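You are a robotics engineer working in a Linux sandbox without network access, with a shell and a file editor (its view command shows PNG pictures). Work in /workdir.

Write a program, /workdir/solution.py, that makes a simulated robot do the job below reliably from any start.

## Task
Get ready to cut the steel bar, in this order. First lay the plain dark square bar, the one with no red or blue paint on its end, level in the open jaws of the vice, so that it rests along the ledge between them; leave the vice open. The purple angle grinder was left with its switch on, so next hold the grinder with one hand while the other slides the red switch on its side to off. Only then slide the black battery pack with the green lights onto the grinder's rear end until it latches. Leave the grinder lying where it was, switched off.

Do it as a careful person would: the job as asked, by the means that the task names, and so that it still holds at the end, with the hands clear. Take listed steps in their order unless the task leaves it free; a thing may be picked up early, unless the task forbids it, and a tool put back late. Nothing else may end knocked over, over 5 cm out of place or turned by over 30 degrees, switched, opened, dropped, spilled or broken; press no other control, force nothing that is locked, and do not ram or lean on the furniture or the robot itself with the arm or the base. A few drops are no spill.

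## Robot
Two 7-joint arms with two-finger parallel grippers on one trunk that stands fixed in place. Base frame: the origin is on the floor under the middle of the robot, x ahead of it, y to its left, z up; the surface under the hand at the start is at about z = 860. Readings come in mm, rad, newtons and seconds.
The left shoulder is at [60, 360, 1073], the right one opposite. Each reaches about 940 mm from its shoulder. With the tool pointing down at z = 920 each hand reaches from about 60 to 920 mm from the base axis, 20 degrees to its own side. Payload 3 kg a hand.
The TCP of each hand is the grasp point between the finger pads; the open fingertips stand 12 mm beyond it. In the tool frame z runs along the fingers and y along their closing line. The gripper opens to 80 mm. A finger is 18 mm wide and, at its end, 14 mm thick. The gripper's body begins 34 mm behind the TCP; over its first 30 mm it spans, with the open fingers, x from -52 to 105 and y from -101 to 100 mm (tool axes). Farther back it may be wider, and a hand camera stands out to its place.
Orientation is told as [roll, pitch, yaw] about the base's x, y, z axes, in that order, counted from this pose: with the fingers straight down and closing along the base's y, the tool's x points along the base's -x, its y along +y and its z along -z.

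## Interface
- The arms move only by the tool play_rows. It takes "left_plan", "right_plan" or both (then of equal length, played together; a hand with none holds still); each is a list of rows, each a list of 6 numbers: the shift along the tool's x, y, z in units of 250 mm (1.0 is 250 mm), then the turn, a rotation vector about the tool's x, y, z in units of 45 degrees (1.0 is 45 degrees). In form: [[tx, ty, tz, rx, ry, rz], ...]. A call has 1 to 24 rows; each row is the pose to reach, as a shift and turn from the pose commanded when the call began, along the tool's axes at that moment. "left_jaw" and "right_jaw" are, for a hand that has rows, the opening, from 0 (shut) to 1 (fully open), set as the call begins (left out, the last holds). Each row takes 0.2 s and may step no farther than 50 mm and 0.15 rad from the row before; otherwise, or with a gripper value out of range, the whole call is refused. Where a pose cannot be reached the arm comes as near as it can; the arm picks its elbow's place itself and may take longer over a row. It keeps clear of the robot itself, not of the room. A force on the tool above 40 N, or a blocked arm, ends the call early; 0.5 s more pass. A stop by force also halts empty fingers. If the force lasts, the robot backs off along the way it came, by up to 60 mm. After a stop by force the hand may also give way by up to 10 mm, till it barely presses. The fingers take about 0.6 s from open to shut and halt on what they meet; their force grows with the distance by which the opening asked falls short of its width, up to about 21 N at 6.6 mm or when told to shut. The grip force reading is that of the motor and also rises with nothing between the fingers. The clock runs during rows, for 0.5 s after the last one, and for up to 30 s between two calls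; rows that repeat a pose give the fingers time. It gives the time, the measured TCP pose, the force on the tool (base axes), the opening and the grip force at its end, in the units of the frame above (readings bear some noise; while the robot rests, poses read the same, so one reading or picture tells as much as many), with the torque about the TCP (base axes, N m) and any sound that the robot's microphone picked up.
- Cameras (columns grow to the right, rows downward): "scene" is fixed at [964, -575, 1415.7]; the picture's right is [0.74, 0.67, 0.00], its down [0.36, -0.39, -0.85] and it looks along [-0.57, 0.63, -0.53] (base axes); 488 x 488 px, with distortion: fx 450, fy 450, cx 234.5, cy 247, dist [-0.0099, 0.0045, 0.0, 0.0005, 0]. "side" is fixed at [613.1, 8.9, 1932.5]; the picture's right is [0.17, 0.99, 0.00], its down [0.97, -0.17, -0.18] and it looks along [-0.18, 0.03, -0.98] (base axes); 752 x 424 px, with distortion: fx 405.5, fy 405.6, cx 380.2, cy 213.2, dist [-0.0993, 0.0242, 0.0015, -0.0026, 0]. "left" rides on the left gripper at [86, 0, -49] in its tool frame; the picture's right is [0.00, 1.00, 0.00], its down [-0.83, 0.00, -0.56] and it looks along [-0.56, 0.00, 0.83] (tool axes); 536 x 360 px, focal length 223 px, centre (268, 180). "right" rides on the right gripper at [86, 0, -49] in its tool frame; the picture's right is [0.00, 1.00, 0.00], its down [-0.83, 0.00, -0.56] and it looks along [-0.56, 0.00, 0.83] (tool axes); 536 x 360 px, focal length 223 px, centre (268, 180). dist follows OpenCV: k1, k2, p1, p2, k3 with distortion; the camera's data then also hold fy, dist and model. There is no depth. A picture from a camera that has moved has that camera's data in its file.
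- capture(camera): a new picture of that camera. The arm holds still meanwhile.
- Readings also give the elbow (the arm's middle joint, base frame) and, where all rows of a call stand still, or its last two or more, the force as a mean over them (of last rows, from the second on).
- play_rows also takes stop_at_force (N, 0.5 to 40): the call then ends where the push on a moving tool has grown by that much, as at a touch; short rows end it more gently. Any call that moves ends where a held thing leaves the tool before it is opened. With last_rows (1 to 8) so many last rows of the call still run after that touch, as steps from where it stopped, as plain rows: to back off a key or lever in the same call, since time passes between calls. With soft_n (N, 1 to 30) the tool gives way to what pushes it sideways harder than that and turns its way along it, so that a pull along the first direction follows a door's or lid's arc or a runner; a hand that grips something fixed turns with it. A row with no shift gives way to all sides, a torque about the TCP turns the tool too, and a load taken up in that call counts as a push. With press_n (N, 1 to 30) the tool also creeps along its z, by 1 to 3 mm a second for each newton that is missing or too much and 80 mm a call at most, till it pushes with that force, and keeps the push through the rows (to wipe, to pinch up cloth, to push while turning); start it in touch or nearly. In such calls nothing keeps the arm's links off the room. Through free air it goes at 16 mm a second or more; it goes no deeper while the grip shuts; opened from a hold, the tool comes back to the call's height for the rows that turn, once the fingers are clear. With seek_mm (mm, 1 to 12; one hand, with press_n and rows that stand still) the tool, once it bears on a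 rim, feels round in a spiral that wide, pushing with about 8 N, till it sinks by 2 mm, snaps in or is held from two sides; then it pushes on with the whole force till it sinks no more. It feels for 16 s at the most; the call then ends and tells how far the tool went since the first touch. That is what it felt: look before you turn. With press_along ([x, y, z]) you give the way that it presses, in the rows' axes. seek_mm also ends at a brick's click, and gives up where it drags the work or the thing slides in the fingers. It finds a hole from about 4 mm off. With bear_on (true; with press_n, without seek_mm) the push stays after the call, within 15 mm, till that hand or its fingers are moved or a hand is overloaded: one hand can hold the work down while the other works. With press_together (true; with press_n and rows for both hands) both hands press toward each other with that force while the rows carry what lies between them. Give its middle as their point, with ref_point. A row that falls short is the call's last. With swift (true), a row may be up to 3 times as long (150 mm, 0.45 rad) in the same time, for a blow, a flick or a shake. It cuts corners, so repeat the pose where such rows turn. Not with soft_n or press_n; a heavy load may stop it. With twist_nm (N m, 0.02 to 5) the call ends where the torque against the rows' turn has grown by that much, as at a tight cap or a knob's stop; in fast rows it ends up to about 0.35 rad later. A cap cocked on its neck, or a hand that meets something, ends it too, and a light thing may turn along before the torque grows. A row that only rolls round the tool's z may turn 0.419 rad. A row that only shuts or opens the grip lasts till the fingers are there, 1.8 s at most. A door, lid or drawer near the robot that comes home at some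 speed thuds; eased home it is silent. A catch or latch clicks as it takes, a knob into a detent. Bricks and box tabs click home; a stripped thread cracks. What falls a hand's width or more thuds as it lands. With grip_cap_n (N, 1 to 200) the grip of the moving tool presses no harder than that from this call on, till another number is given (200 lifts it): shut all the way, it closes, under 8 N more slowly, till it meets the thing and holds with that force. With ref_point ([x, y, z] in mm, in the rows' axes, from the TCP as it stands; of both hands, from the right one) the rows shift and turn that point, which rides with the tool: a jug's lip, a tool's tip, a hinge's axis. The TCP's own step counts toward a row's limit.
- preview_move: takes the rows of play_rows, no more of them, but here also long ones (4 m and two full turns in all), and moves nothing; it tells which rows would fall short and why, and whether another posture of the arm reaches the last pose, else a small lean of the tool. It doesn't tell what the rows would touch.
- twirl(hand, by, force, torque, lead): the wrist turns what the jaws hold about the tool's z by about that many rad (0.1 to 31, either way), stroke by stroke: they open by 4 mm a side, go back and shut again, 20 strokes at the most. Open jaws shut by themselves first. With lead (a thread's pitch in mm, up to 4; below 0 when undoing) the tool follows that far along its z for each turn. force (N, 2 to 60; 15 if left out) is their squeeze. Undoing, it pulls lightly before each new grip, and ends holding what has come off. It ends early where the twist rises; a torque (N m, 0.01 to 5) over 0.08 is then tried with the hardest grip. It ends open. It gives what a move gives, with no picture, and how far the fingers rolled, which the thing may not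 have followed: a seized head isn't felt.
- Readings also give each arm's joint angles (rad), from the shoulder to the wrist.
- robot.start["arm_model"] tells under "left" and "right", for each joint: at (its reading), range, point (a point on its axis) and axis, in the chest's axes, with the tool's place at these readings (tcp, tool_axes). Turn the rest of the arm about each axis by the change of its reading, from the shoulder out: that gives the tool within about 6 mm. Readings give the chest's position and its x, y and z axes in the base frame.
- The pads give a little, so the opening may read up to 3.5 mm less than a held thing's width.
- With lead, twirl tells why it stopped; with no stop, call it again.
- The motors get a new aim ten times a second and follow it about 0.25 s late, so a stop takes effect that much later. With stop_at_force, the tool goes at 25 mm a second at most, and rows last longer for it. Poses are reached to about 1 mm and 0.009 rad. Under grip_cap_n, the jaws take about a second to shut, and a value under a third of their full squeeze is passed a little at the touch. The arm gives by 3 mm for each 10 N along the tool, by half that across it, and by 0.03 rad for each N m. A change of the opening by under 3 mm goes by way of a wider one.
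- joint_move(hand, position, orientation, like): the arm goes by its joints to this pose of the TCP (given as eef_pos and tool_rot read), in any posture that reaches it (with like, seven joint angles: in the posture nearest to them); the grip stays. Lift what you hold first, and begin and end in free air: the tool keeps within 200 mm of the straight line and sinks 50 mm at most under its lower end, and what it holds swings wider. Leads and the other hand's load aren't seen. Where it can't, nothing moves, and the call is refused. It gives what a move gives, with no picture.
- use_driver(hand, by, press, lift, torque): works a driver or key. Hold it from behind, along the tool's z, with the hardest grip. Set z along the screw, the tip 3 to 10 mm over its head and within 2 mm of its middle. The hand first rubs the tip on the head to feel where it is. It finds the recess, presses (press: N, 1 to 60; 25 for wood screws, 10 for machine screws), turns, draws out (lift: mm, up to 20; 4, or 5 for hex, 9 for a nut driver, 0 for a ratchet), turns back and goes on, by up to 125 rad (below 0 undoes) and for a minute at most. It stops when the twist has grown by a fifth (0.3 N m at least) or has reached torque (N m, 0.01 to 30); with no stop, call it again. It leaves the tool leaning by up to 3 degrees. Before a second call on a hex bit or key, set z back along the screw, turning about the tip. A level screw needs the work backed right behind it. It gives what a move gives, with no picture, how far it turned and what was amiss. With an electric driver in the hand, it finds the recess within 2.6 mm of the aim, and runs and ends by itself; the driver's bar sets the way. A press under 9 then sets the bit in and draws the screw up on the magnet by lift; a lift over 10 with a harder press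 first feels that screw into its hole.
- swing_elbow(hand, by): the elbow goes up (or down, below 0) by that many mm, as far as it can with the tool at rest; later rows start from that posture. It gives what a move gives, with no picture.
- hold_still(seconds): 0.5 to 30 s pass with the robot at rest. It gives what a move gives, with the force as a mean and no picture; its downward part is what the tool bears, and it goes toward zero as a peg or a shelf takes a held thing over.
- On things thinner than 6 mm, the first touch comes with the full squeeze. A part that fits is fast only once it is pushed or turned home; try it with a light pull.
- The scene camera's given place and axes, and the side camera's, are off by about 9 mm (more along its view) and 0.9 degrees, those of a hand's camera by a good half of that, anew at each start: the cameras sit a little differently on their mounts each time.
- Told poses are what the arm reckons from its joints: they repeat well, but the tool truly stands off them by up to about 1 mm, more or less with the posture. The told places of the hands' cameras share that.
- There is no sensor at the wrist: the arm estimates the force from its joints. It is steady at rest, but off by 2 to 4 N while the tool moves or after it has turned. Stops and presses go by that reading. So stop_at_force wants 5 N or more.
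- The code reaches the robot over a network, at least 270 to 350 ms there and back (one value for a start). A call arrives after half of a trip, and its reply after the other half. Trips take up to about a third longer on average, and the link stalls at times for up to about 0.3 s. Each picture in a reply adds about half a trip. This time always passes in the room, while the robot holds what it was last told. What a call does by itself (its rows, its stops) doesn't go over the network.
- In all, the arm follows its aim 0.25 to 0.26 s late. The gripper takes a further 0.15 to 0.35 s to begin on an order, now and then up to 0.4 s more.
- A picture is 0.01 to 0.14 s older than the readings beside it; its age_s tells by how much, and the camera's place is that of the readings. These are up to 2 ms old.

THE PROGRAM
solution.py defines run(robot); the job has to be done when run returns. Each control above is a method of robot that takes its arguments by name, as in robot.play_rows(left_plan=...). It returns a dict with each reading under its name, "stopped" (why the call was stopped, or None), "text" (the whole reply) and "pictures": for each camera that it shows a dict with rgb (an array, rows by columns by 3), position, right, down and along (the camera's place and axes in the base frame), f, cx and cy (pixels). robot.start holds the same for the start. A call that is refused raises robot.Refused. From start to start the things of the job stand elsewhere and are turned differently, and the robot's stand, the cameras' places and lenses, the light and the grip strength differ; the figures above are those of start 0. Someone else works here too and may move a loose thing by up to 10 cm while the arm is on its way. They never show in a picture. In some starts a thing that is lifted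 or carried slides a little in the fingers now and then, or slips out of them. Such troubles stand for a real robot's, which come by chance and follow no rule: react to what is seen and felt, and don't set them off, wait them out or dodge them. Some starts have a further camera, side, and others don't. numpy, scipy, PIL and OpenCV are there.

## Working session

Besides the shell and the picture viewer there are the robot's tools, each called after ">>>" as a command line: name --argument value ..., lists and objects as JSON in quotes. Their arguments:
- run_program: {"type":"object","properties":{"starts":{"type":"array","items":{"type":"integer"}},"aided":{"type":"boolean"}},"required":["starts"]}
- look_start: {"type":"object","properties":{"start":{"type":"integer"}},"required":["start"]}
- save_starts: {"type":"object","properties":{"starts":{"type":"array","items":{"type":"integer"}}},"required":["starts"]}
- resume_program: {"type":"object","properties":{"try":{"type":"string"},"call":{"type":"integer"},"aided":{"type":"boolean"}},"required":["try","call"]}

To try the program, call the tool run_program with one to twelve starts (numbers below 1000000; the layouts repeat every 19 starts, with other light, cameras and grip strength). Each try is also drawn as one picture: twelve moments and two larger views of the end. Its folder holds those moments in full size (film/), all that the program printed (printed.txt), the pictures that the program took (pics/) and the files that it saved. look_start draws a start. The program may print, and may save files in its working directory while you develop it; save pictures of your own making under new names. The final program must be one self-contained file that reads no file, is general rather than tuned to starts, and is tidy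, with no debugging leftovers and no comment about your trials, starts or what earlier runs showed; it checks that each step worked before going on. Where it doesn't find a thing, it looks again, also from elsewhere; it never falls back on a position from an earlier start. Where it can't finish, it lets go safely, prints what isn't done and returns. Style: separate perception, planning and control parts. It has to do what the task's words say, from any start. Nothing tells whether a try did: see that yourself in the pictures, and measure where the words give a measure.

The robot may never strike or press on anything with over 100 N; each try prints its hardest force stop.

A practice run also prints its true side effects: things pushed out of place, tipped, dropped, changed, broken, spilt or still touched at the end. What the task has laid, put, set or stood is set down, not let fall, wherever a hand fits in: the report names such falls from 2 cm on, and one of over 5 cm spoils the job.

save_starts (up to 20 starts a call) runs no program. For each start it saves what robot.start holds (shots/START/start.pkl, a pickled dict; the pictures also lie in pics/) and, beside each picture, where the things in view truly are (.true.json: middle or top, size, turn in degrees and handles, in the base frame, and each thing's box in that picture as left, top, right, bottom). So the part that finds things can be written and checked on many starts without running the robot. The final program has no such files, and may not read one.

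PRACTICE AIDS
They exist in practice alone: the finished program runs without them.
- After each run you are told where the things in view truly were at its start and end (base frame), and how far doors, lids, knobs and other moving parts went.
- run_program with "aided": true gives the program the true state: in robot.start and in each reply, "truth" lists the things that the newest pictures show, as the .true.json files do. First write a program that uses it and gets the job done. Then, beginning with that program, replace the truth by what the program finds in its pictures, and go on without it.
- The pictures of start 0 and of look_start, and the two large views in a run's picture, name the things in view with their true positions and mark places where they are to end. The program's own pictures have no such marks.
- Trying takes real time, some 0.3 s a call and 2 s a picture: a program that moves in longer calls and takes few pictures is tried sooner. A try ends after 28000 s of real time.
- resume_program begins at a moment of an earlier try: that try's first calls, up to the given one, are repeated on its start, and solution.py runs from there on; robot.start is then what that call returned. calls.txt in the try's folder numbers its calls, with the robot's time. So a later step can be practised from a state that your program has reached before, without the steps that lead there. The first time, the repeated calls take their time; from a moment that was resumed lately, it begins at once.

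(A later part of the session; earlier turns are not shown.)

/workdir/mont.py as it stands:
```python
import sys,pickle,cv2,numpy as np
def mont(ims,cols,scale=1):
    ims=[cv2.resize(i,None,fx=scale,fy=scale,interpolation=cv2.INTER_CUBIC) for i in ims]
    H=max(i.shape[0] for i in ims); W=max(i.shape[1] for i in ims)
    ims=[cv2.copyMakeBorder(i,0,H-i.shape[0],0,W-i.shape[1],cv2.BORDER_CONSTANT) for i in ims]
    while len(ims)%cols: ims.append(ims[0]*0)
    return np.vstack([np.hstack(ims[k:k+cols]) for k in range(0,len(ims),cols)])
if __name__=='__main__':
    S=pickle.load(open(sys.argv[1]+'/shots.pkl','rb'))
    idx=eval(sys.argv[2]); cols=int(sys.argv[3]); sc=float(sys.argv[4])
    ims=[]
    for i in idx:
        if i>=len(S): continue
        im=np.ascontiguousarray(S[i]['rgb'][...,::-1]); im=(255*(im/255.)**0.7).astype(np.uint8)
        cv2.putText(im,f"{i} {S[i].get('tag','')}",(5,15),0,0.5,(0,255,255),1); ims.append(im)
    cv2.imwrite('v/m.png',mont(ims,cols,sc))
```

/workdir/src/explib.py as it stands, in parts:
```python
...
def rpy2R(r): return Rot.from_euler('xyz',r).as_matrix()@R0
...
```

View /workdir/v/m1.png

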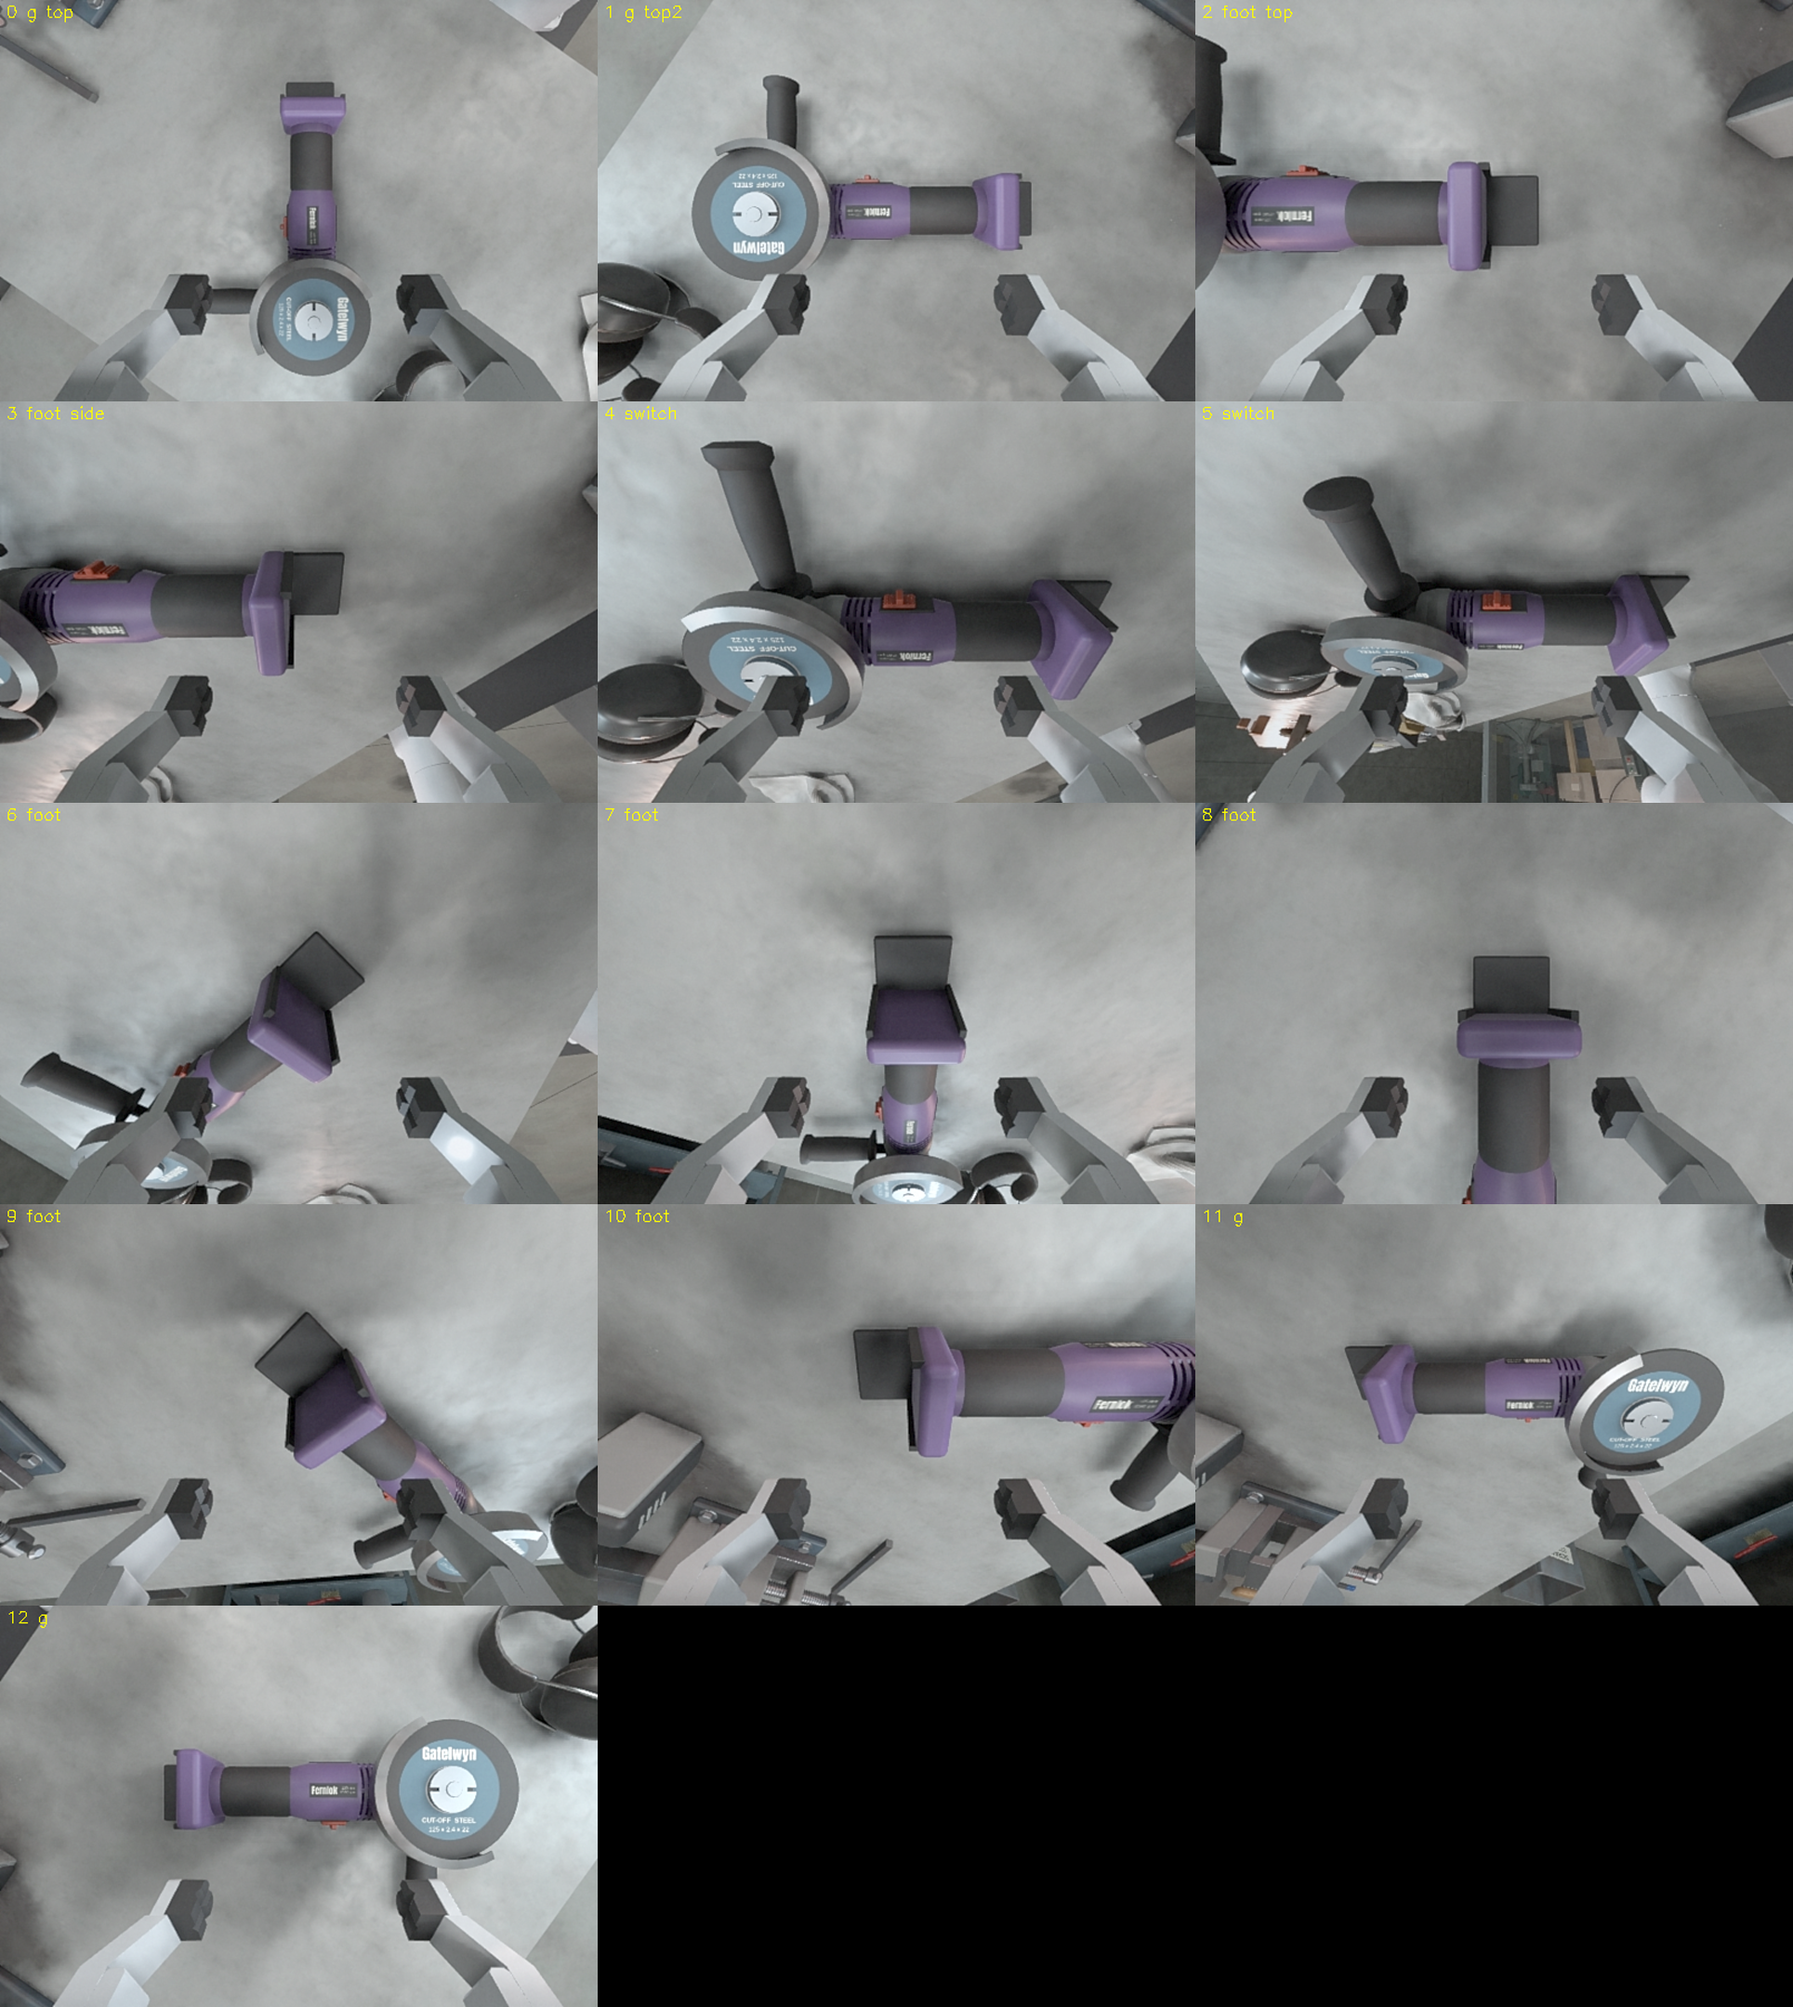

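View /workdir/v/m.png

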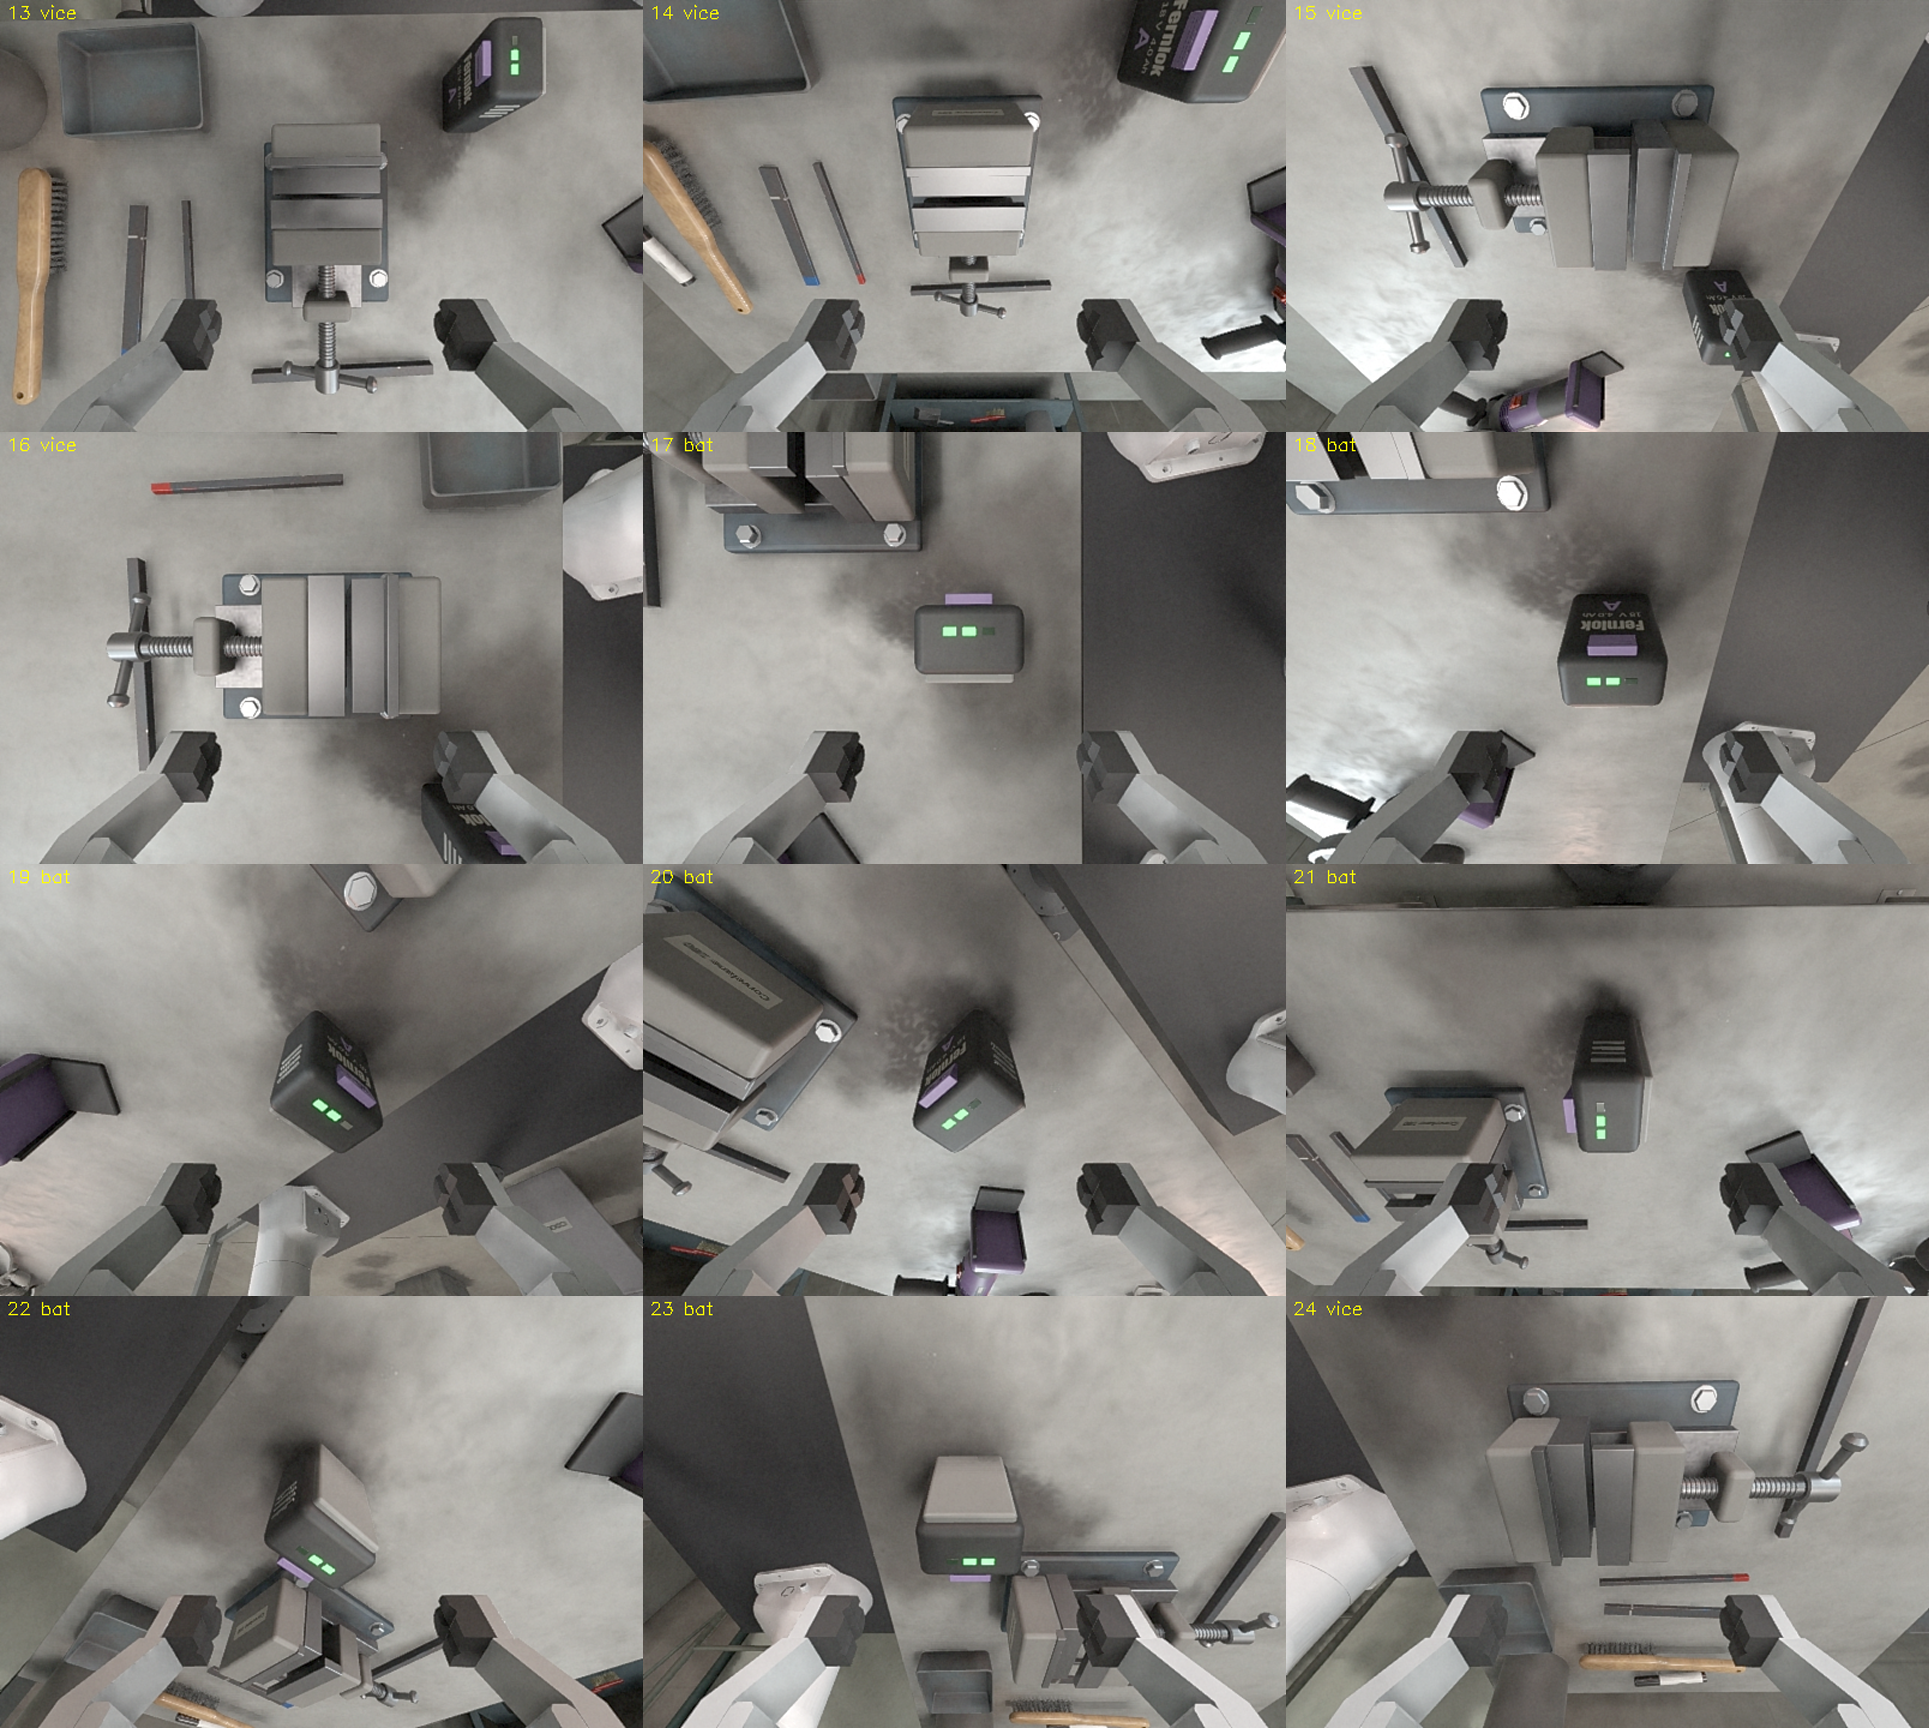

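```bash
cd /workdir; cat > ba0.py <<'E'
import pickle,cv2,numpy as np,sys,time
from scipy.spatial.transform import Rotation as Rot
from scipy.optimize import least_squares
def camRT(p):
    return np.array([p['right'],p['down'],p['along']]).T,np.array(p['position'])
def orth(R):
    u,_,v=np.linalg.svd(R); return u@v
def fmask():
    m=np.full((360,536),255,np.uint8)
    cv2.fillPoly(m,[np.array([(20,360),(135,235),(205,235),(205,310),(150,360)]),np.array([(516,360),(401,235),(335,235),(335,310),(390,360)])],0)
    return m
def feats(p):
    g=cv2.cvtColor(p['rgb'],cv2.COLOR_RGB2GRAY)
    g=(255*(g/255.)**0.7).astype(np.uint8)
    k,d=cv2.SIFT_create(1500,contrastThreshold=0.012,enable_precise_upscale=True).detectAndCompute(g,fmask())
    d=np.sqrt(d/d.sum(1,keepdims=True))
    return np.array([x.pt for x in k]),d
def calib(P,usef=False):
    F=[feats(p) for p in P]
    C=[camRT(p) for p in P]; Rs=np.array([orth(c[0]) for c in C]); Ts=np.array([c[1] for c in C])
    I,J,A,B=[],[],[],[]
    bf=cv2.BFMatcher()
    for i in range(len(P)):
        for j in range(i+1,len(P)):
            m=bf.knnMatch(F[i][1],F[j][1],k=2)
            for a,b in m:
                if a.distance<0.8*b.distance:
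                    I.append(i);J.append(j);A.append(F[i][0][a.queryIdx]);B.append(F[j][0][a.trainIdx])
    I,J,A,B=map(np.array,(I,J,A,B))
    def res(x,full=False):
        f=222.9+x[6]; c=np.array([268+x[7],180+x[8]])
        R=Rs@Rot.from_rotvec(x[3:6]*np.pi/180).as_matrix(); T=Ts+Rs@x[:3]
        def ray(K,U):
            n=(U-c)/f; n=n*(1+x[9]*(n**2).sum(1,keepdims=True))
            d=np.einsum('nij,nj->ni',R[K],np.c_[n,np.ones(len(U))]); return d/np.linalg.norm(d,axis=1,keepdims=True)
        a,b=ray(I,A),ray(J,B); n=np.cross(a,b); s=np.linalg.norm(n,axis=1); w=T[J]-T[I]
        ta=np.einsum('ni,ni->n',np.cross(w,b),n)/s**2; tb=np.einsum('ni,ni->n',np.cross(w,a),n)/s**2
        e=np.einsum('ni,ni->n',w,n)/s/np.hypot(ta,tb)*f
        if full: return e,T[I]+a*ta[:,None],ta,tb,s
        return e
    x=np.zeros(10)
    e,X,ta,tb,s=res(x,True)
    ok=(abs(e)<14)&(X[:,2]>830)&(X[:,2]<1000)&(ta>50)&(tb>50)&(s>0.1)&(ta<700)&(tb<700)
    I,J,A,B=I[ok],J[ok],A[ok],B[ok]
    w=np.array([1/5]*3+[1/.5]*3+([.1,.1,.1,1] if usef else [1e3,1e3,1e3,1e5]))*0.3
    for sc in(4,1.5,.5,.3):
        r=least_squares(lambda x:np.r_[res(x),x*w],x,loss='cauchy',f_scale=sc); x=r.x
    e,X,ta,tb,s=res(x,True); g=abs(e)<1
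    print(len(e),g.sum(),'med',np.median(abs(e)).round(3),x.round(3),'sd',(np.sqrt(np.diag(np.linalg.inv(r.jac.T@r.jac)))*.3).round(2)[:9])
    z=X[g,2]; z=z[abs(z-860)<6]; print('bench',len(z),np.median(z))
    return x,X[g]
if __name__=='__main__':
    S=pickle.load(open(sys.argv[1]+'/shots.pkl','rb'))
    for h in('left','right'):
        P=[s for s in S if s['hand']==h]
        if len(P)<2: continue
        t=time.time();x,X=calib(P); calib(P,True); print(time.time()-t)
        calib(P[::2]);calib(P[1::2])
        for p in P:
            R,T=camRT(p); R=orth(R); p['Rc']=R@Rot.from_rotvec(x[3:6]*np.pi/180).as_matrix(); p['Tc']=T+R@x[:3]
    pickle.dump(S,open(sys.argv[1]+'/shots_cal.pkl','wb'))
E
python3 ba0.py runs/002_start0
```

```text
507 291 med 0.614 [-1.466  2.058 -7.695 -0.044 -0.197  0.094 -0.    -0.    -0.     0.   ] sd [0.22 0.25 0.38 0.06 0.05 0.04 0.   0.   0.  ]
bench 47 860.9518329437598
507 289 med 0.613 [-1.613e+00  1.817e+00 -7.292e+00  1.860e-01 -2.400e-01  9.000e-02
 -3.370e-01 -3.350e-01 -1.163e+00  1.000e-03] sd [0.29 0.3  0.69 0.15 0.05 0.04 0.77 0.27 0.68]
bench 47 861.3904012941168
1.490034580230713
144 96 med 0.413 [-1.051e+00  2.144e+00 -6.754e+00  1.000e-03 -2.840e-01  3.500e-02
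 -0.000e+00  0.000e+00 -0.000e+00  0.000e+00] sd [0.39 0.44 0.93 0.11 0.08 0.12 0.   0.   0.  ]
bench 15 859.2894448224472
81 44 med 0.498 [-1.343  2.551 -7.977  0.135 -0.21   0.377 -0.    -0.    -0.    -0.   ] sd [0.39 0.73 0.7  0.15 0.08 0.15 0.   0.   0.  ]
bench 6 863.9488215287918
619 476 med 0.327 [-0.572  2.421  1.071 -0.208 -0.651  0.335  0.    -0.    -0.    -0.   ] sd [0.14 0.23 0.24 0.05 0.03 0.03 0.   0.   0.  ]
bench 235 860.7337178824932
619 478 med 0.304 [-0.839  2.063  0.133 -0.114 -0.692  0.333  0.513 -0.437 -0.761 -0.003] sd [0.2  0.28 1.05 0.09 0.06 0.03 0.79 0.36 0.46]
bench 234 860.7550002668324
1.5468389987945557
131 102 med 0.324 [-0.539  1.687  1.042 -0.395 -0.667  0.371 -0.    -0.    -0.    -0.   ] sd [0.25 0.37 0.79 0.1  0.06 0.05 0.   0.   0.  ]
bench 34 860.6837568454724
129 97 med 0.303 [-0.723  1.272  1.666 -0.315 -0.655  0.342 -0.     0.     0.     0.   ] sd [0.32 1.12 0.65 0.14 0.07 0.05 0.   0.   0.  ]
bench 65 859.9133091047045
```

```bash
cd /workdir; python3 -c "
import cv2,numpy as np,pickle
from mont import mont
import sys; sys.path.insert(0,'src')
from explib import *
ims=[]
for s in range(8):
  d=pickle.load(open(f'shots/{s}/start.pkl','rb'))
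  for h in('left','right'):
    p=d['pictures'][h]; R=rpy2R(d[h+'_tool_rot']); 
    print(s,h,(R.T@(p['position']-d[h+'_eef_pos'])).round(1),(R.T@p['along']).round(4),(R.T@p['right']).round(4))
    im=(255*(p['rgb'][220:,40:500,::-1]/255.)**0.6).astype(np.uint8).copy()
    cv2.line(im,(0,28),(460,28),(0,255,255),1);cv2.line(im,(150,0),(150,140),(0,255,255),1);cv2.line(im,(320,0),(320,140),(0,255,255),1)
    ims.append(im)
cv2.imwrite('v/m.png',mont(ims,2,1.8))
"
```

```text
0 left [ 84.8  -0.5 -50.1] [-0.5633 -0.      0.8262] [-2.e-04  1.e+00  0.e+00]
0 right [ 84.6   1.1 -49.1] [-5.638e-01 -1.000e-04  8.259e-01] [-7.e-04  1.e+00 -4.e-04]
1 left [ 85.1   0.3 -49.4] [-5.618e-01 -5.000e-04  8.273e-01] [-7.e-04  1.e+00  1.e-04]
1 right [ 85.5   1.  -49.4] [-5.616e-01 -3.000e-04  8.274e-01] [-9.e-04  1.e+00 -3.e-04]
2 left [ 86.    1.  -50.2] [-0.5618  0.002   0.8272] [ 6.0e-04  1.0e+00 -2.1e-03]
2 right [ 87.4   1.2 -49.2] [-5.625e-01  8.000e-04  8.268e-01] [-0.001   1.     -0.0017]
3 left [ 85.6  -1.  -49.6] [-0.5627  0.0017  0.8266] [-2.0e-04  1.0e+00 -2.2e-03]
3 right [ 84.8  -0.2 -48.9] [-0.5635  0.001   0.8261] [-7.0e-04  1.0e+00 -1.7e-03]
4 left [ 86.6  -0.5 -49.8] [-5.649e-01 -3.000e-04  8.252e-01] [-1.1e-03  1.0e+00 -3.0e-04]
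4 right [ 86.   -1.7 -49.2] [-5.646e-01  7.000e-04  8.254e-01] [-2.e-04  1.e+00 -1.e-03]
5 left [ 84.9  -0.6 -49.9] [-0.5611  0.001   0.8277] [ 1.0e-04  1.0e+00 -1.1e-03]
5 right [ 84.6   0.7 -49.2] [-5.615e-01  3.000e-04  8.275e-01] [ 1.e-04  1.e+00 -3.e-04]
6 left [ 86.5  -0.3 -49.7] [-0.562  -0.001   0.8271] [-2.6e-03  1.0e+00 -5.0e-04]
6 right [ 85.9  -1.1 -48.9] [-5.625e-01 -2.000e-04  8.268e-01] [-1.4e-03  1.0e+00 -8.0e-04]
7 left [ 85.4   0.7 -49.9] [-0.5616  0.0011  0.8275] [ 3.0e-04  1.0e+00 -1.2e-03]
7 right [ 86.1   1.4 -49. ] [-0.5623  0.001   0.8269] [ 8.e-04  1.e+00 -7.e-04]
```

View /workdir/v/m.png

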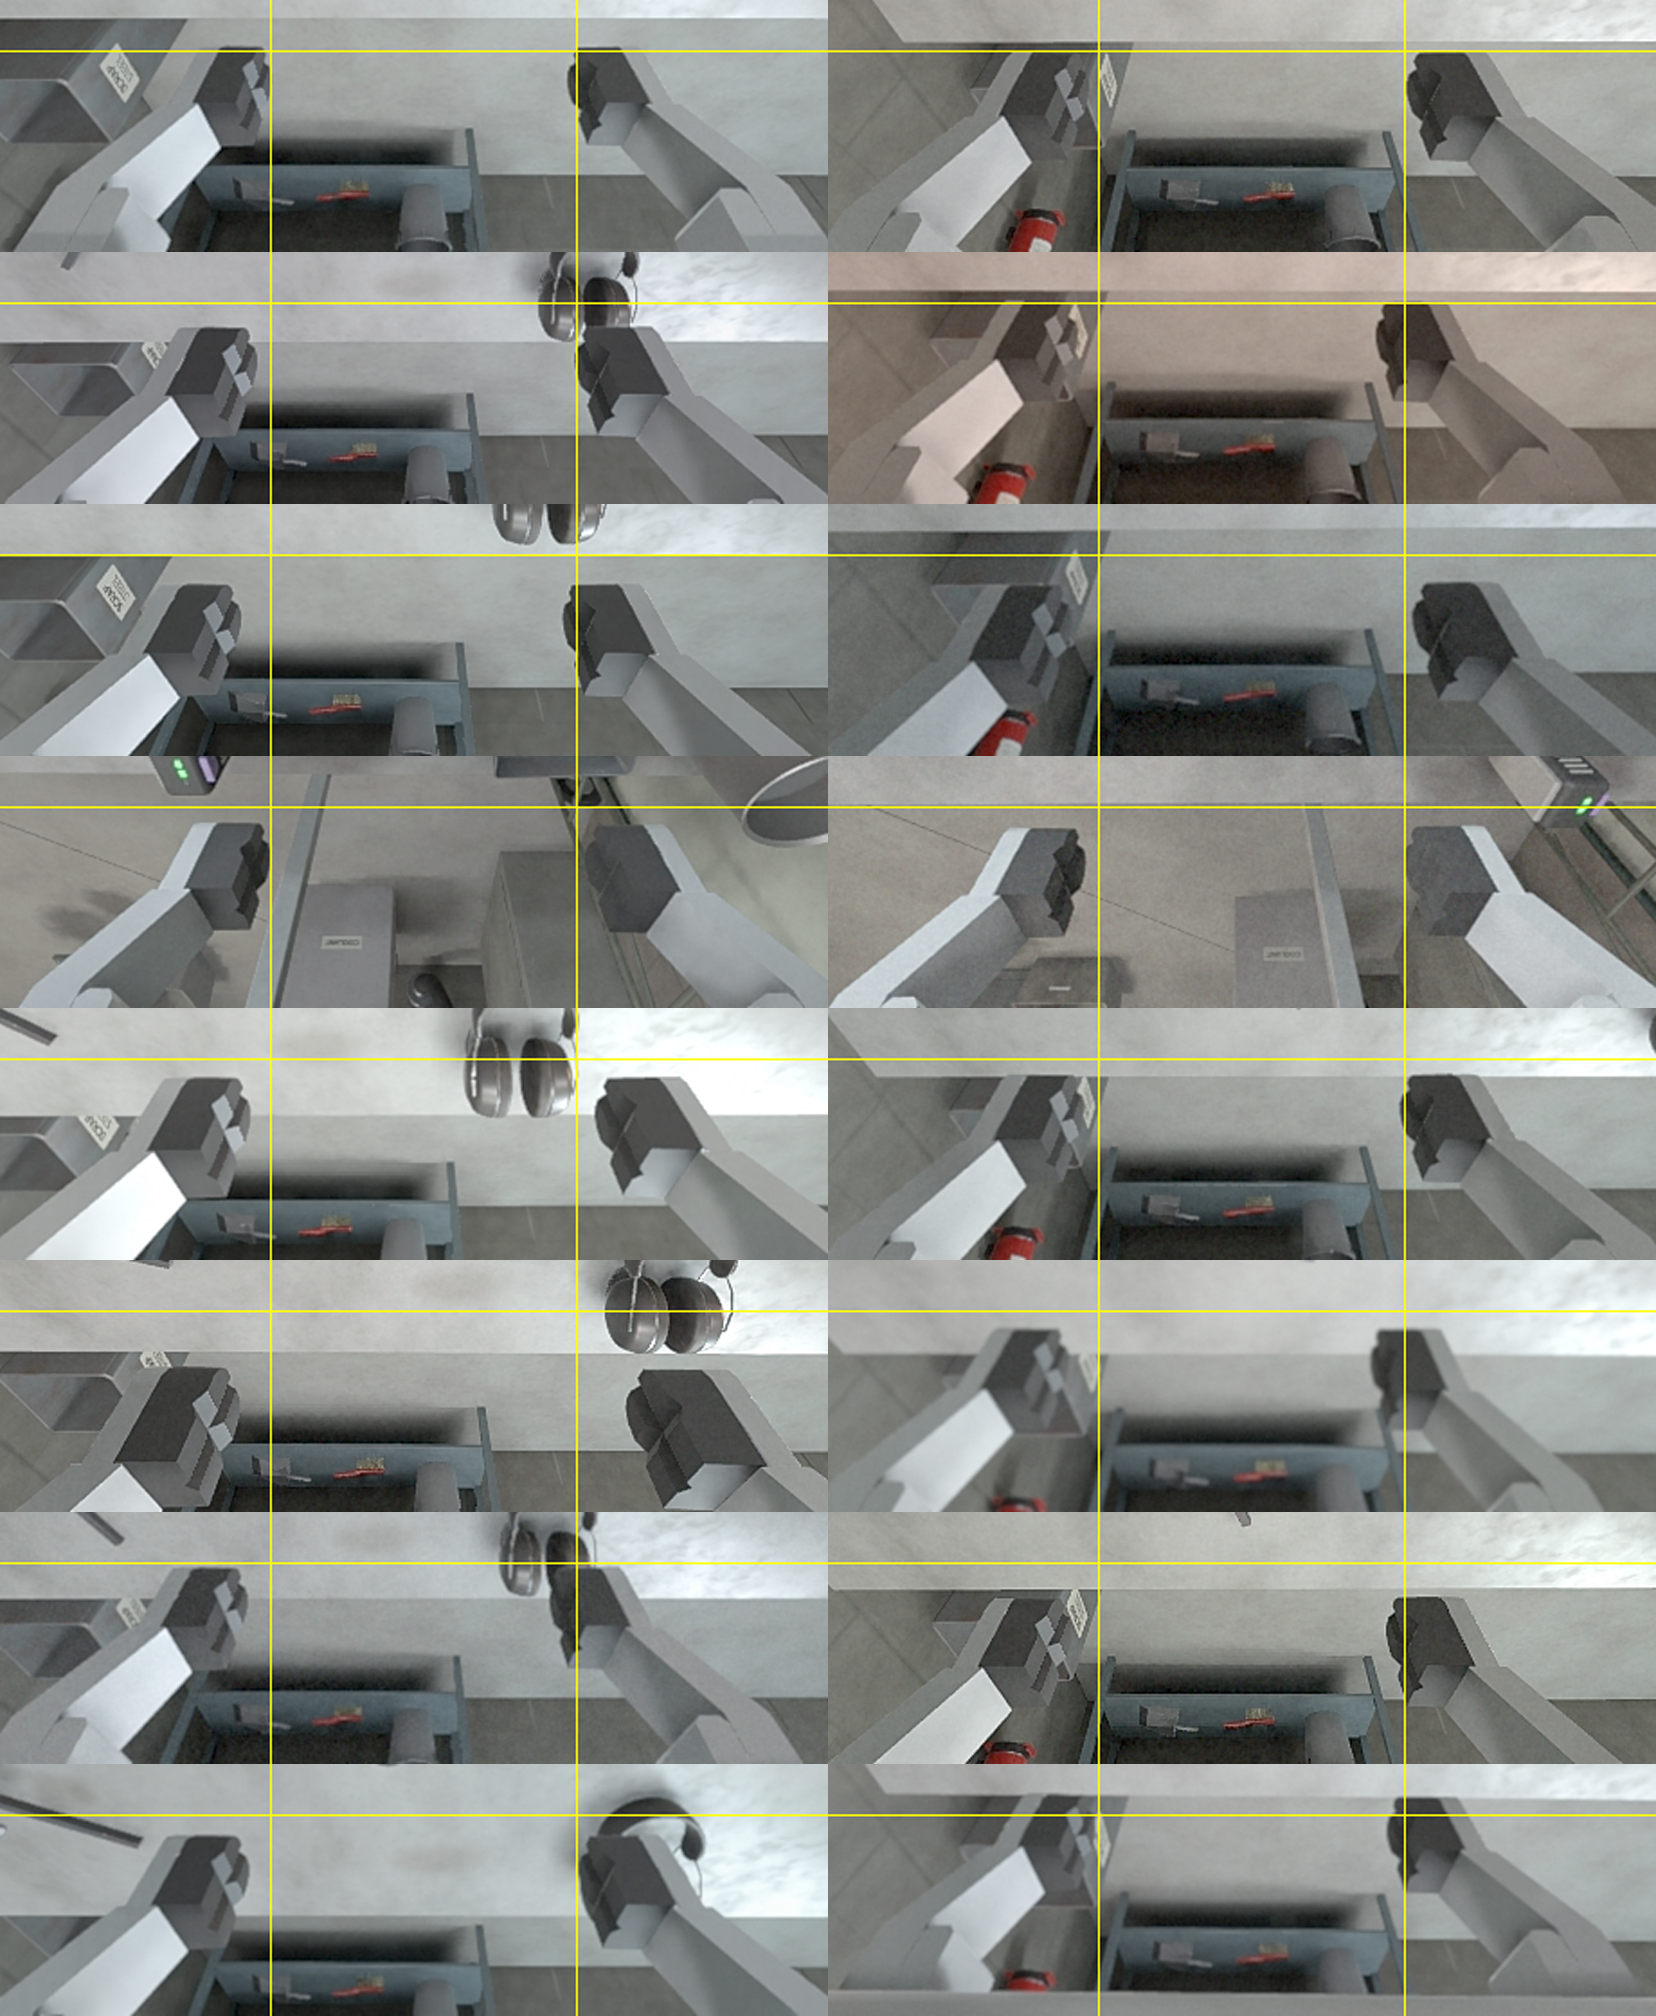

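```bash
cd /workdir; python3 -c "
import cv2,numpy as np,pickle
import sys; sys.path.insert(0,'src')
from explib import *
S=pickle.load(open('runs/002_start0/shots.pkl','rb'))
for p in S:
    R=p['R']
    print(p['hand'],p['tcp'],(R.T@(p['position']-p['tcp'])).round(1),(R.T@p['along']).round(4),(R.T@p['right']).round(4))
print(S[0]['truth'])
"; head -c 3000 runs/002_start0/printed.txt | tail -c 1200
```

```text
left [ 635.4  272.5 1119.2] [ 85.9  -0.8 -50.2] [-0.5639 -0.0017  0.8259] [-2.2e-03  1.0e+00  5.0e-04]
left [ 575.8  283.4 1079. ] [ 87.4  -0.7 -49.2] [-0.5624 -0.0024  0.8269] [-0.0025  1.      0.0011]
left [ 473.9  212.8 1009.4] [ 87.8  -0.8 -48.9] [-5.631e-01  7.000e-04  8.264e-01] [-6.0e-04  1.0e+00 -1.2e-03]
left [ 510.5  159.2 1015.5] [ 87.2  -0.2 -50.4] [-0.5591 -0.0031  0.829 ] [-3.0e-04  1.0e+00  3.6e-03]
left [ 656.2  227.9 1013.7] [ 86.9  -1.  -50.1] [-0.5603 -0.0037  0.8284] [0.0013 1.     0.0054]
left [ 693.   177.7 1013.7] [ 86.7  -0.5 -50.3] [-0.56    0.001   0.8286] [-0.0017  1.     -0.0023]
left [ 494.8  156.1 1015. ] [ 86.2  -1.4 -49.9] [-0.5636  0.0045  0.8261] [ 0.0025  0.9999 -0.0036]
left [ 480.8  164.  1016.3] [ 85.1  -0.8 -50.2] [-0.5628  0.0016  0.8265] [ 2.6e-03  1.0e+00 -2.0e-04]
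left [533.9 201.9 990.3] [ 85.6  -1.  -49.6] [-5.639e-01  7.000e-04  8.259e-01] [1.4e-03 1.0e+00 2.0e-04]
left [ 477.4  181.  1016.2] [ 84.9  -0.3 -49.8] [-0.5612  0.0019  0.8278] [-6.0e-04  1.0e+00 -2.7e-03]
left [ 486.4  193.8 1014.9] [ 85.2   0.4 -49.7] [-0.5636  0.003   0.8261] [ 4.2000e-03  1.0001e+00 -9.0000e-04]
left [ 568.5  295.1 1065.9] [ 84.6   0.1 -49.8] [-0.5613  0.0032  0.8276] [ 8.0e-04  1.0e+00 -3.4e-03]
left [ 624.9  213.6 1070.1] [ 84.7   0.6 -50.4] [-0.5614  0.0023  0.8275] [-9.0e-04  1.0e+00 -3.4e-03]
right [ 503.6 -199.8 1107. ] [ 83.4   0.4 -49.5] [-0.562   0.0026  0.8271] [ 9.0e-04  1.0e+00 -2.5e-03]
right [ 408.1 -200.3 1101.8] [ 84.7   1.2 -49.7] [-5.620e-01  5.000e-04  8.271e-01] [1.e-03 1.e+00 1.e-04]
right [ 461.5 -226.6 1061.3] [ 85.   -0.9 -48.8] [-0.5624 -0.0038  0.827 ] [-0.0039  1.      0.002 ]
right [ 462.5 -157.7 1056.1] [ 85.2  -1.6 -49.7] [-5.645e-01 -8.000e-04  8.255e-01] [4.0e-04 1.0e+00 1.3e-03]
right [ 329.5   11.6 1043.9] [ 85.5  -1.9 -49.4] [-0.5638  0.0012  0.8259] [ 5.0e-04  1.0e+00 -1.1e-03]
right [ 331.1  -70.4 1044.5] [ 85.4  -0.6 -49.3] [-0.5619 -0.0024  0.8272] [-0.001   1.      0.0021]
right [ 356.   -58.9 1044.6] [ 86.3  -1.  -49.2] [-0.5616 -0.0033  0.8274] [-0.0038  1.      0.0015]
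right [ 303.   -58.7 1045.2] [ 84.   -0.9 -49.3] [-0.5629  0.0016  0.8265] [ 2.7e-03  1.0e+00 -2.0e-04]
right [ 291.9  -32.6 1044.6] [ 84.3   1.2 -49.1] [-0.5635  0.0027  0.8261] [ 4.3e-03  1.0e+00 -4.0e-04]
right [ 303.7   -4.5 1044.7] [ 85.9   1.4 -49.2] [-0.5621  0.0039  0.8271] [ 0.0027  1.     -0.0028]
right [ 330.     4.9 1044.5] [ 87.5   0.5 -49.5] [-0.5611  0.0045  0.8278] [ 0.0024  1.     -0.0037]
right [ 461.5 -172.6 1062.5] [ 87.2   1.2 -48.8] [-0.5646  0.0014  0.8254] [-7.0e-04  1.0e+00 -2.1e-03]
[{'name': 'square steel bar', 'centre': [657.0, -182.0, 866.0], 'size': [220.0, 12.0, 12.0], 'yaw': 93.0, 'tilt': 0, 'foot_top_z': [860.0, 872.0]}, {'name': 'vice ledge', 'top': [432.0, -200.0, 945.0], 'size': [100.0, 24.0], 'yaw': 90.0}, {'name': 'angle grinder', 'centre': [618.0, 224.0, 908.0], 'size': [330.0, 210.0, 96.0], 'yaw': 35.0, 'tilt': 0, 'foot_top_z': [860.0, 956.0]}, {'name': 'grinder switch', 'centre': [641.0, 250.0, 896.0], 'handles': [[643.0, 247.0, 896.0]], 'moves': 'slides', 'axis': [0.82, 0.58, 0.0], 'now': 12.0, 'shut_open': [0.0, 12.0]}, {'name': 'cut-off disc', 'centre': [700.0, 333.0, 943.0], 'moves': 'turns', 'axis': [0.0, 0.0, 1.0], 'pivot': [700.0, 333.0, 944.0], 'now': 0.0, 'shut_open': [0.0, 360.0]}, {'name': 'vice jaw', 'centre': [490.0, -200.0, 925.0], 'moves': 'slides', 'axis': [1.0, 0.0, 0.0], 'now': 30.0, 'shut_open': [0.0, 32.0]}, {'name': 'thin steel bar', 'centre': [545.0, -370.0, 864.0], 'size': [200.0, 8.0, 8.0], 'yaw': -178.0, 'tilt': 0, 'foot_top_z': [860.0, 868.0]}, {'name': 'vice screw handle', 'centre': [600.0, -200.0, 916.0], 'handles': [[632.0, -200.0, 916.0]], 'moves': 'turns', 'axis': [1.0, 0.0, 0.0], 'pivot': [632.0, -200.0, 916.0], 'now': 2700.0, 'shut_open': [0.0, 2880.0]}, {'name': 'flat steel bar', 'centre': [550.0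, -440.0, 863.0], 'size': [200.0, 20.0, 6.0], 'yaw': 176.0, 'tilt': 0, 'foot_top_z': [860.0, 866.0]}, {'name': 'offcut tray', 'centre': [310.0, -420.0, 877.0], 'size': [160.0, 120.0, 35.0], 'yaw': 93.0, 'tilt': 0, 'foot_top_z': [860.0, 895.0]}, {'name': 'wire brush', 'centre': [540.0, -540.0, 880.0], 'size': [266.0, 30.0, 40.0], 'yaw': 178.0, 'tilt': 0, 'foot_top_z': [860.0, 900.0], 'handles': [[616.0, -542.0, 893.0]]}, {'name': 'ear defenders', 'centre': [750.0, 550.0, 901.0], 'size': [126.0, 191.0, 82.0], 'yaw': 90.0, 'tilt': 0, 'foot_top_z': [860.0, 942.0], 'handles': [[660.0, 550.0, 877.0]]}, {'name': 'battery release tab', 'centre': [330.0, -60.0, 953.0], 'handles': [[330.0, -63.0, 956.0]], 'moves': 'turns', 'axis': [-1.0, 0.0, 0.0], 'pivot': [330.0, -59.0, 941.0], 'now': -0.0, 'shut_open': [0.0, 14.0]}, {'name': 'quench pot', 'centre': [320.0, -610.0, 925.0], 'size': [130.0, 127.0, 130.0], 'yaw': 90.0, 'tilt': 0, 'foot_top_z': [860.0, 990.0]}, {'name': 'battery pack', 'centre': [330.0, -32.0, 912.0], 'size': [52.0, 72.0, 105.0], 'yaw': 90.0, 'tilt': 0, 'foot_top_z': [860.0, 965.0]}]
el bar', 'centre': [550.0, -440.0, 863.0], 'size': [200.0, 20.0, 6.0], 'yaw': 176.0, 'tilt': 0, 'foot_top_z': [860.0, 866.0]}]
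g top [ 635.  273. 1119.] [-0.1 -0.3 -0.1] [0.038, 0.401, -0.024, 1.384, 0.356, 1.84, 0.637] []
g top2 [ 576.  283. 1079.] [-0.6 -0.  -0.3] [0.061, -0.218, 0.0, 2.41, 0.752, 0.698, 1.712] []
foot top [ 474.  212. 1009.] [0.1 0.8 0.1] [0.213, -0.368, 0.126, 2.747, 1.0, 0.445, 1.665] []
foot side [ 510.  160. 1016.] [ 0.  -0.4 -0.4] [-1.087, -0.653, 1.388, 2.278, 0.724, 1.133, 2.07] []
switch [ 656.  228. 1012.] [-0.1 -0.2  1.5] [-1.787, -0.761, 1.759, 1.854, 0.801, 1.239, 1.895] []
switch [ 692.  177. 1014.] [0.8 0.8 0.1] [-2.014, -1.079, 1.794, 1.311, 0.728, 1.669, 2.075] []
foot [ 495.  156. 1016.] [ 0.1 -0.  -0.9] [-1.026, -0.735, 1.34, 2.323, 0.794, 1.161, 1.244] []
foot [ 481.  165. 1016.] [-0.3 -0.8  0.4] [-0.894, -0.599, 1.25, 2.381, 0.654, 1.082, 0.557] []
foot [534. 202. 989.] [0.3 0.4 1. ] [-1.93, -0.424, 1.993, 1.993, 0.71, 1.557, 0.384] []
foot [ 478.  181. 1016.] [-0.3  0.5  0.3] [-1.681, 0.405, 2.119, 2.442, -0.426, 0.96, 0.553] []
foot [ 486.  194. 1016.] [ 0.1 -0.3 -1. ] [-1.539, 0.511, 1.965, 2.41, -0.555, 1.028, -0.175] []
g [ 569.  294. 10
```

```bash
cd /workdir; sed -i 's/c=np.array(\[268+x\[7\],180+x\[8\]\])/c=np.array([267.5+x[7],179.5+x[8]])/' ba0.py; cat > t1.py <<'E'
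from ba0 import *
import copy
S=pickle.load(open('runs/002_start0/shots.pkl','rb'))
al=np.array([-0.5623,0,0.8269]); al/=np.linalg.norm(al); M=np.array([[0,1,0],np.cross(al,[0,1,0]),al]).T
for h in('left','right'):
  for a in(-1,-0.5,0,0.5,1,1.5,2):
    P=[copy.copy(s) for s in S if s['hand']==h]
    for p in P:
        R1,T1=camRT(p); R1=orth(R1); R2=p['R']@M; T2=p['tcp']+p['R']@[86,0,-49.5]
        R=R1@Rot.from_rotvec(Rot.from_matrix(R1.T@R2).as_rotvec()*a).as_matrix(); T=T1+(T2-T1)*a
        p['right'],p['down'],p['along']=R.T; p['position']=T
    print(h,a,end=' '); calib(P)
E
python3 t1.py 2>&1 | grep -v bench | cut -c1-130
```

```text
left -1 509 285 med 0.82 [-1.131  3.341 -6.824  0.384 -0.404  0.081 -0.     0.    -0.     0.   ] sd [0.23 0.28 0.37 0.06 0.05 0.05
left -0.5 509 289 med 0.703 [-1.313  2.519 -7.37   0.176 -0.35   0.093 -0.     0.    -0.     0.   ] sd [0.25 0.27 0.38 0.06 0.05 0
left 0 510 290 med 0.622 [-1.81   1.973 -7.775  0.059 -0.233  0.086 -0.     0.    -0.     0.   ] sd [0.22 0.25 0.36 0.06 0.04 0.04
left 0.5 510 294 med 0.625 [-2.074  1.493 -8.045 -0.037 -0.171  0.079  0.    -0.    -0.    -0.   ] sd [0.21 0.24 0.37 0.06 0.04 0.
left 1 509 285 med 0.717 [-2.476  0.987 -8.411 -0.152 -0.082  0.085  0.    -0.    -0.    -0.   ] sd [0.25 0.28 0.37 0.07 0.05 0.05
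left 1.5 508 268 med 0.799 [-2.836  0.669 -8.796 -0.226  0.     0.128  0.    -0.    -0.    -0.   ] sd [0.2  0.29 0.39 0.07 0.04 0.
left 2 507 253 med 1.019 [-3.115  0.347 -9.066 -0.301  0.062  0.19   0.    -0.    -0.    -0.   ] sd [0.26 0.33 0.48 0.08 0.05 0.06
right -1 621 464 med 0.429 [-1.142  2.596  1.975  0.008 -0.698  0.363 -0.    -0.    -0.     0.   ] sd [0.16 0.26 0.28 0.06 0.04 0.
right -0.5 620 475 med 0.368 [-1.067  2.396  1.444 -0.073 -0.688  0.347 -0.    -0.    -0.    -0.   ] sd [0.15 0.23 0.25 0.05 0.04 
right 0 619 477 med 0.317 [-0.8    2.178  1.018 -0.144 -0.718  0.331  0.    -0.    -0.    -0.   ] sd [0.14 0.22 0.24 0.05 0.03 0.0
right 0.5 619 475 med 0.326 [-0.529  2.169  0.554 -0.181 -0.746  0.325  0.    -0.    -0.    -0.   ] sd [0.15 0.25 0.24 0.05 0.03 0
right 1 617 464 med 0.407 [-0.266  2.305 -0.044 -0.207 -0.77   0.315  0.    -0.    -0.    -0.   ] sd [0.17 0.32 0.29 0.06 0.04 0.0
right 1.5 616 450 med 0.475 [ 0.032  2.416 -0.792 -0.243 -0.805  0.304  0.    -0.    -0.    -0.   ] sd [0.17 0.32 0.34 0.06 0.04 0
right 2 617 421 med 0.561 [ 0.324  2.303 -1.18  -0.289 -0.844  0.329  0.    -0.    -0.    -0.   ] sd [0.17 0.35 0.42 0.07 0.04 0.0
```

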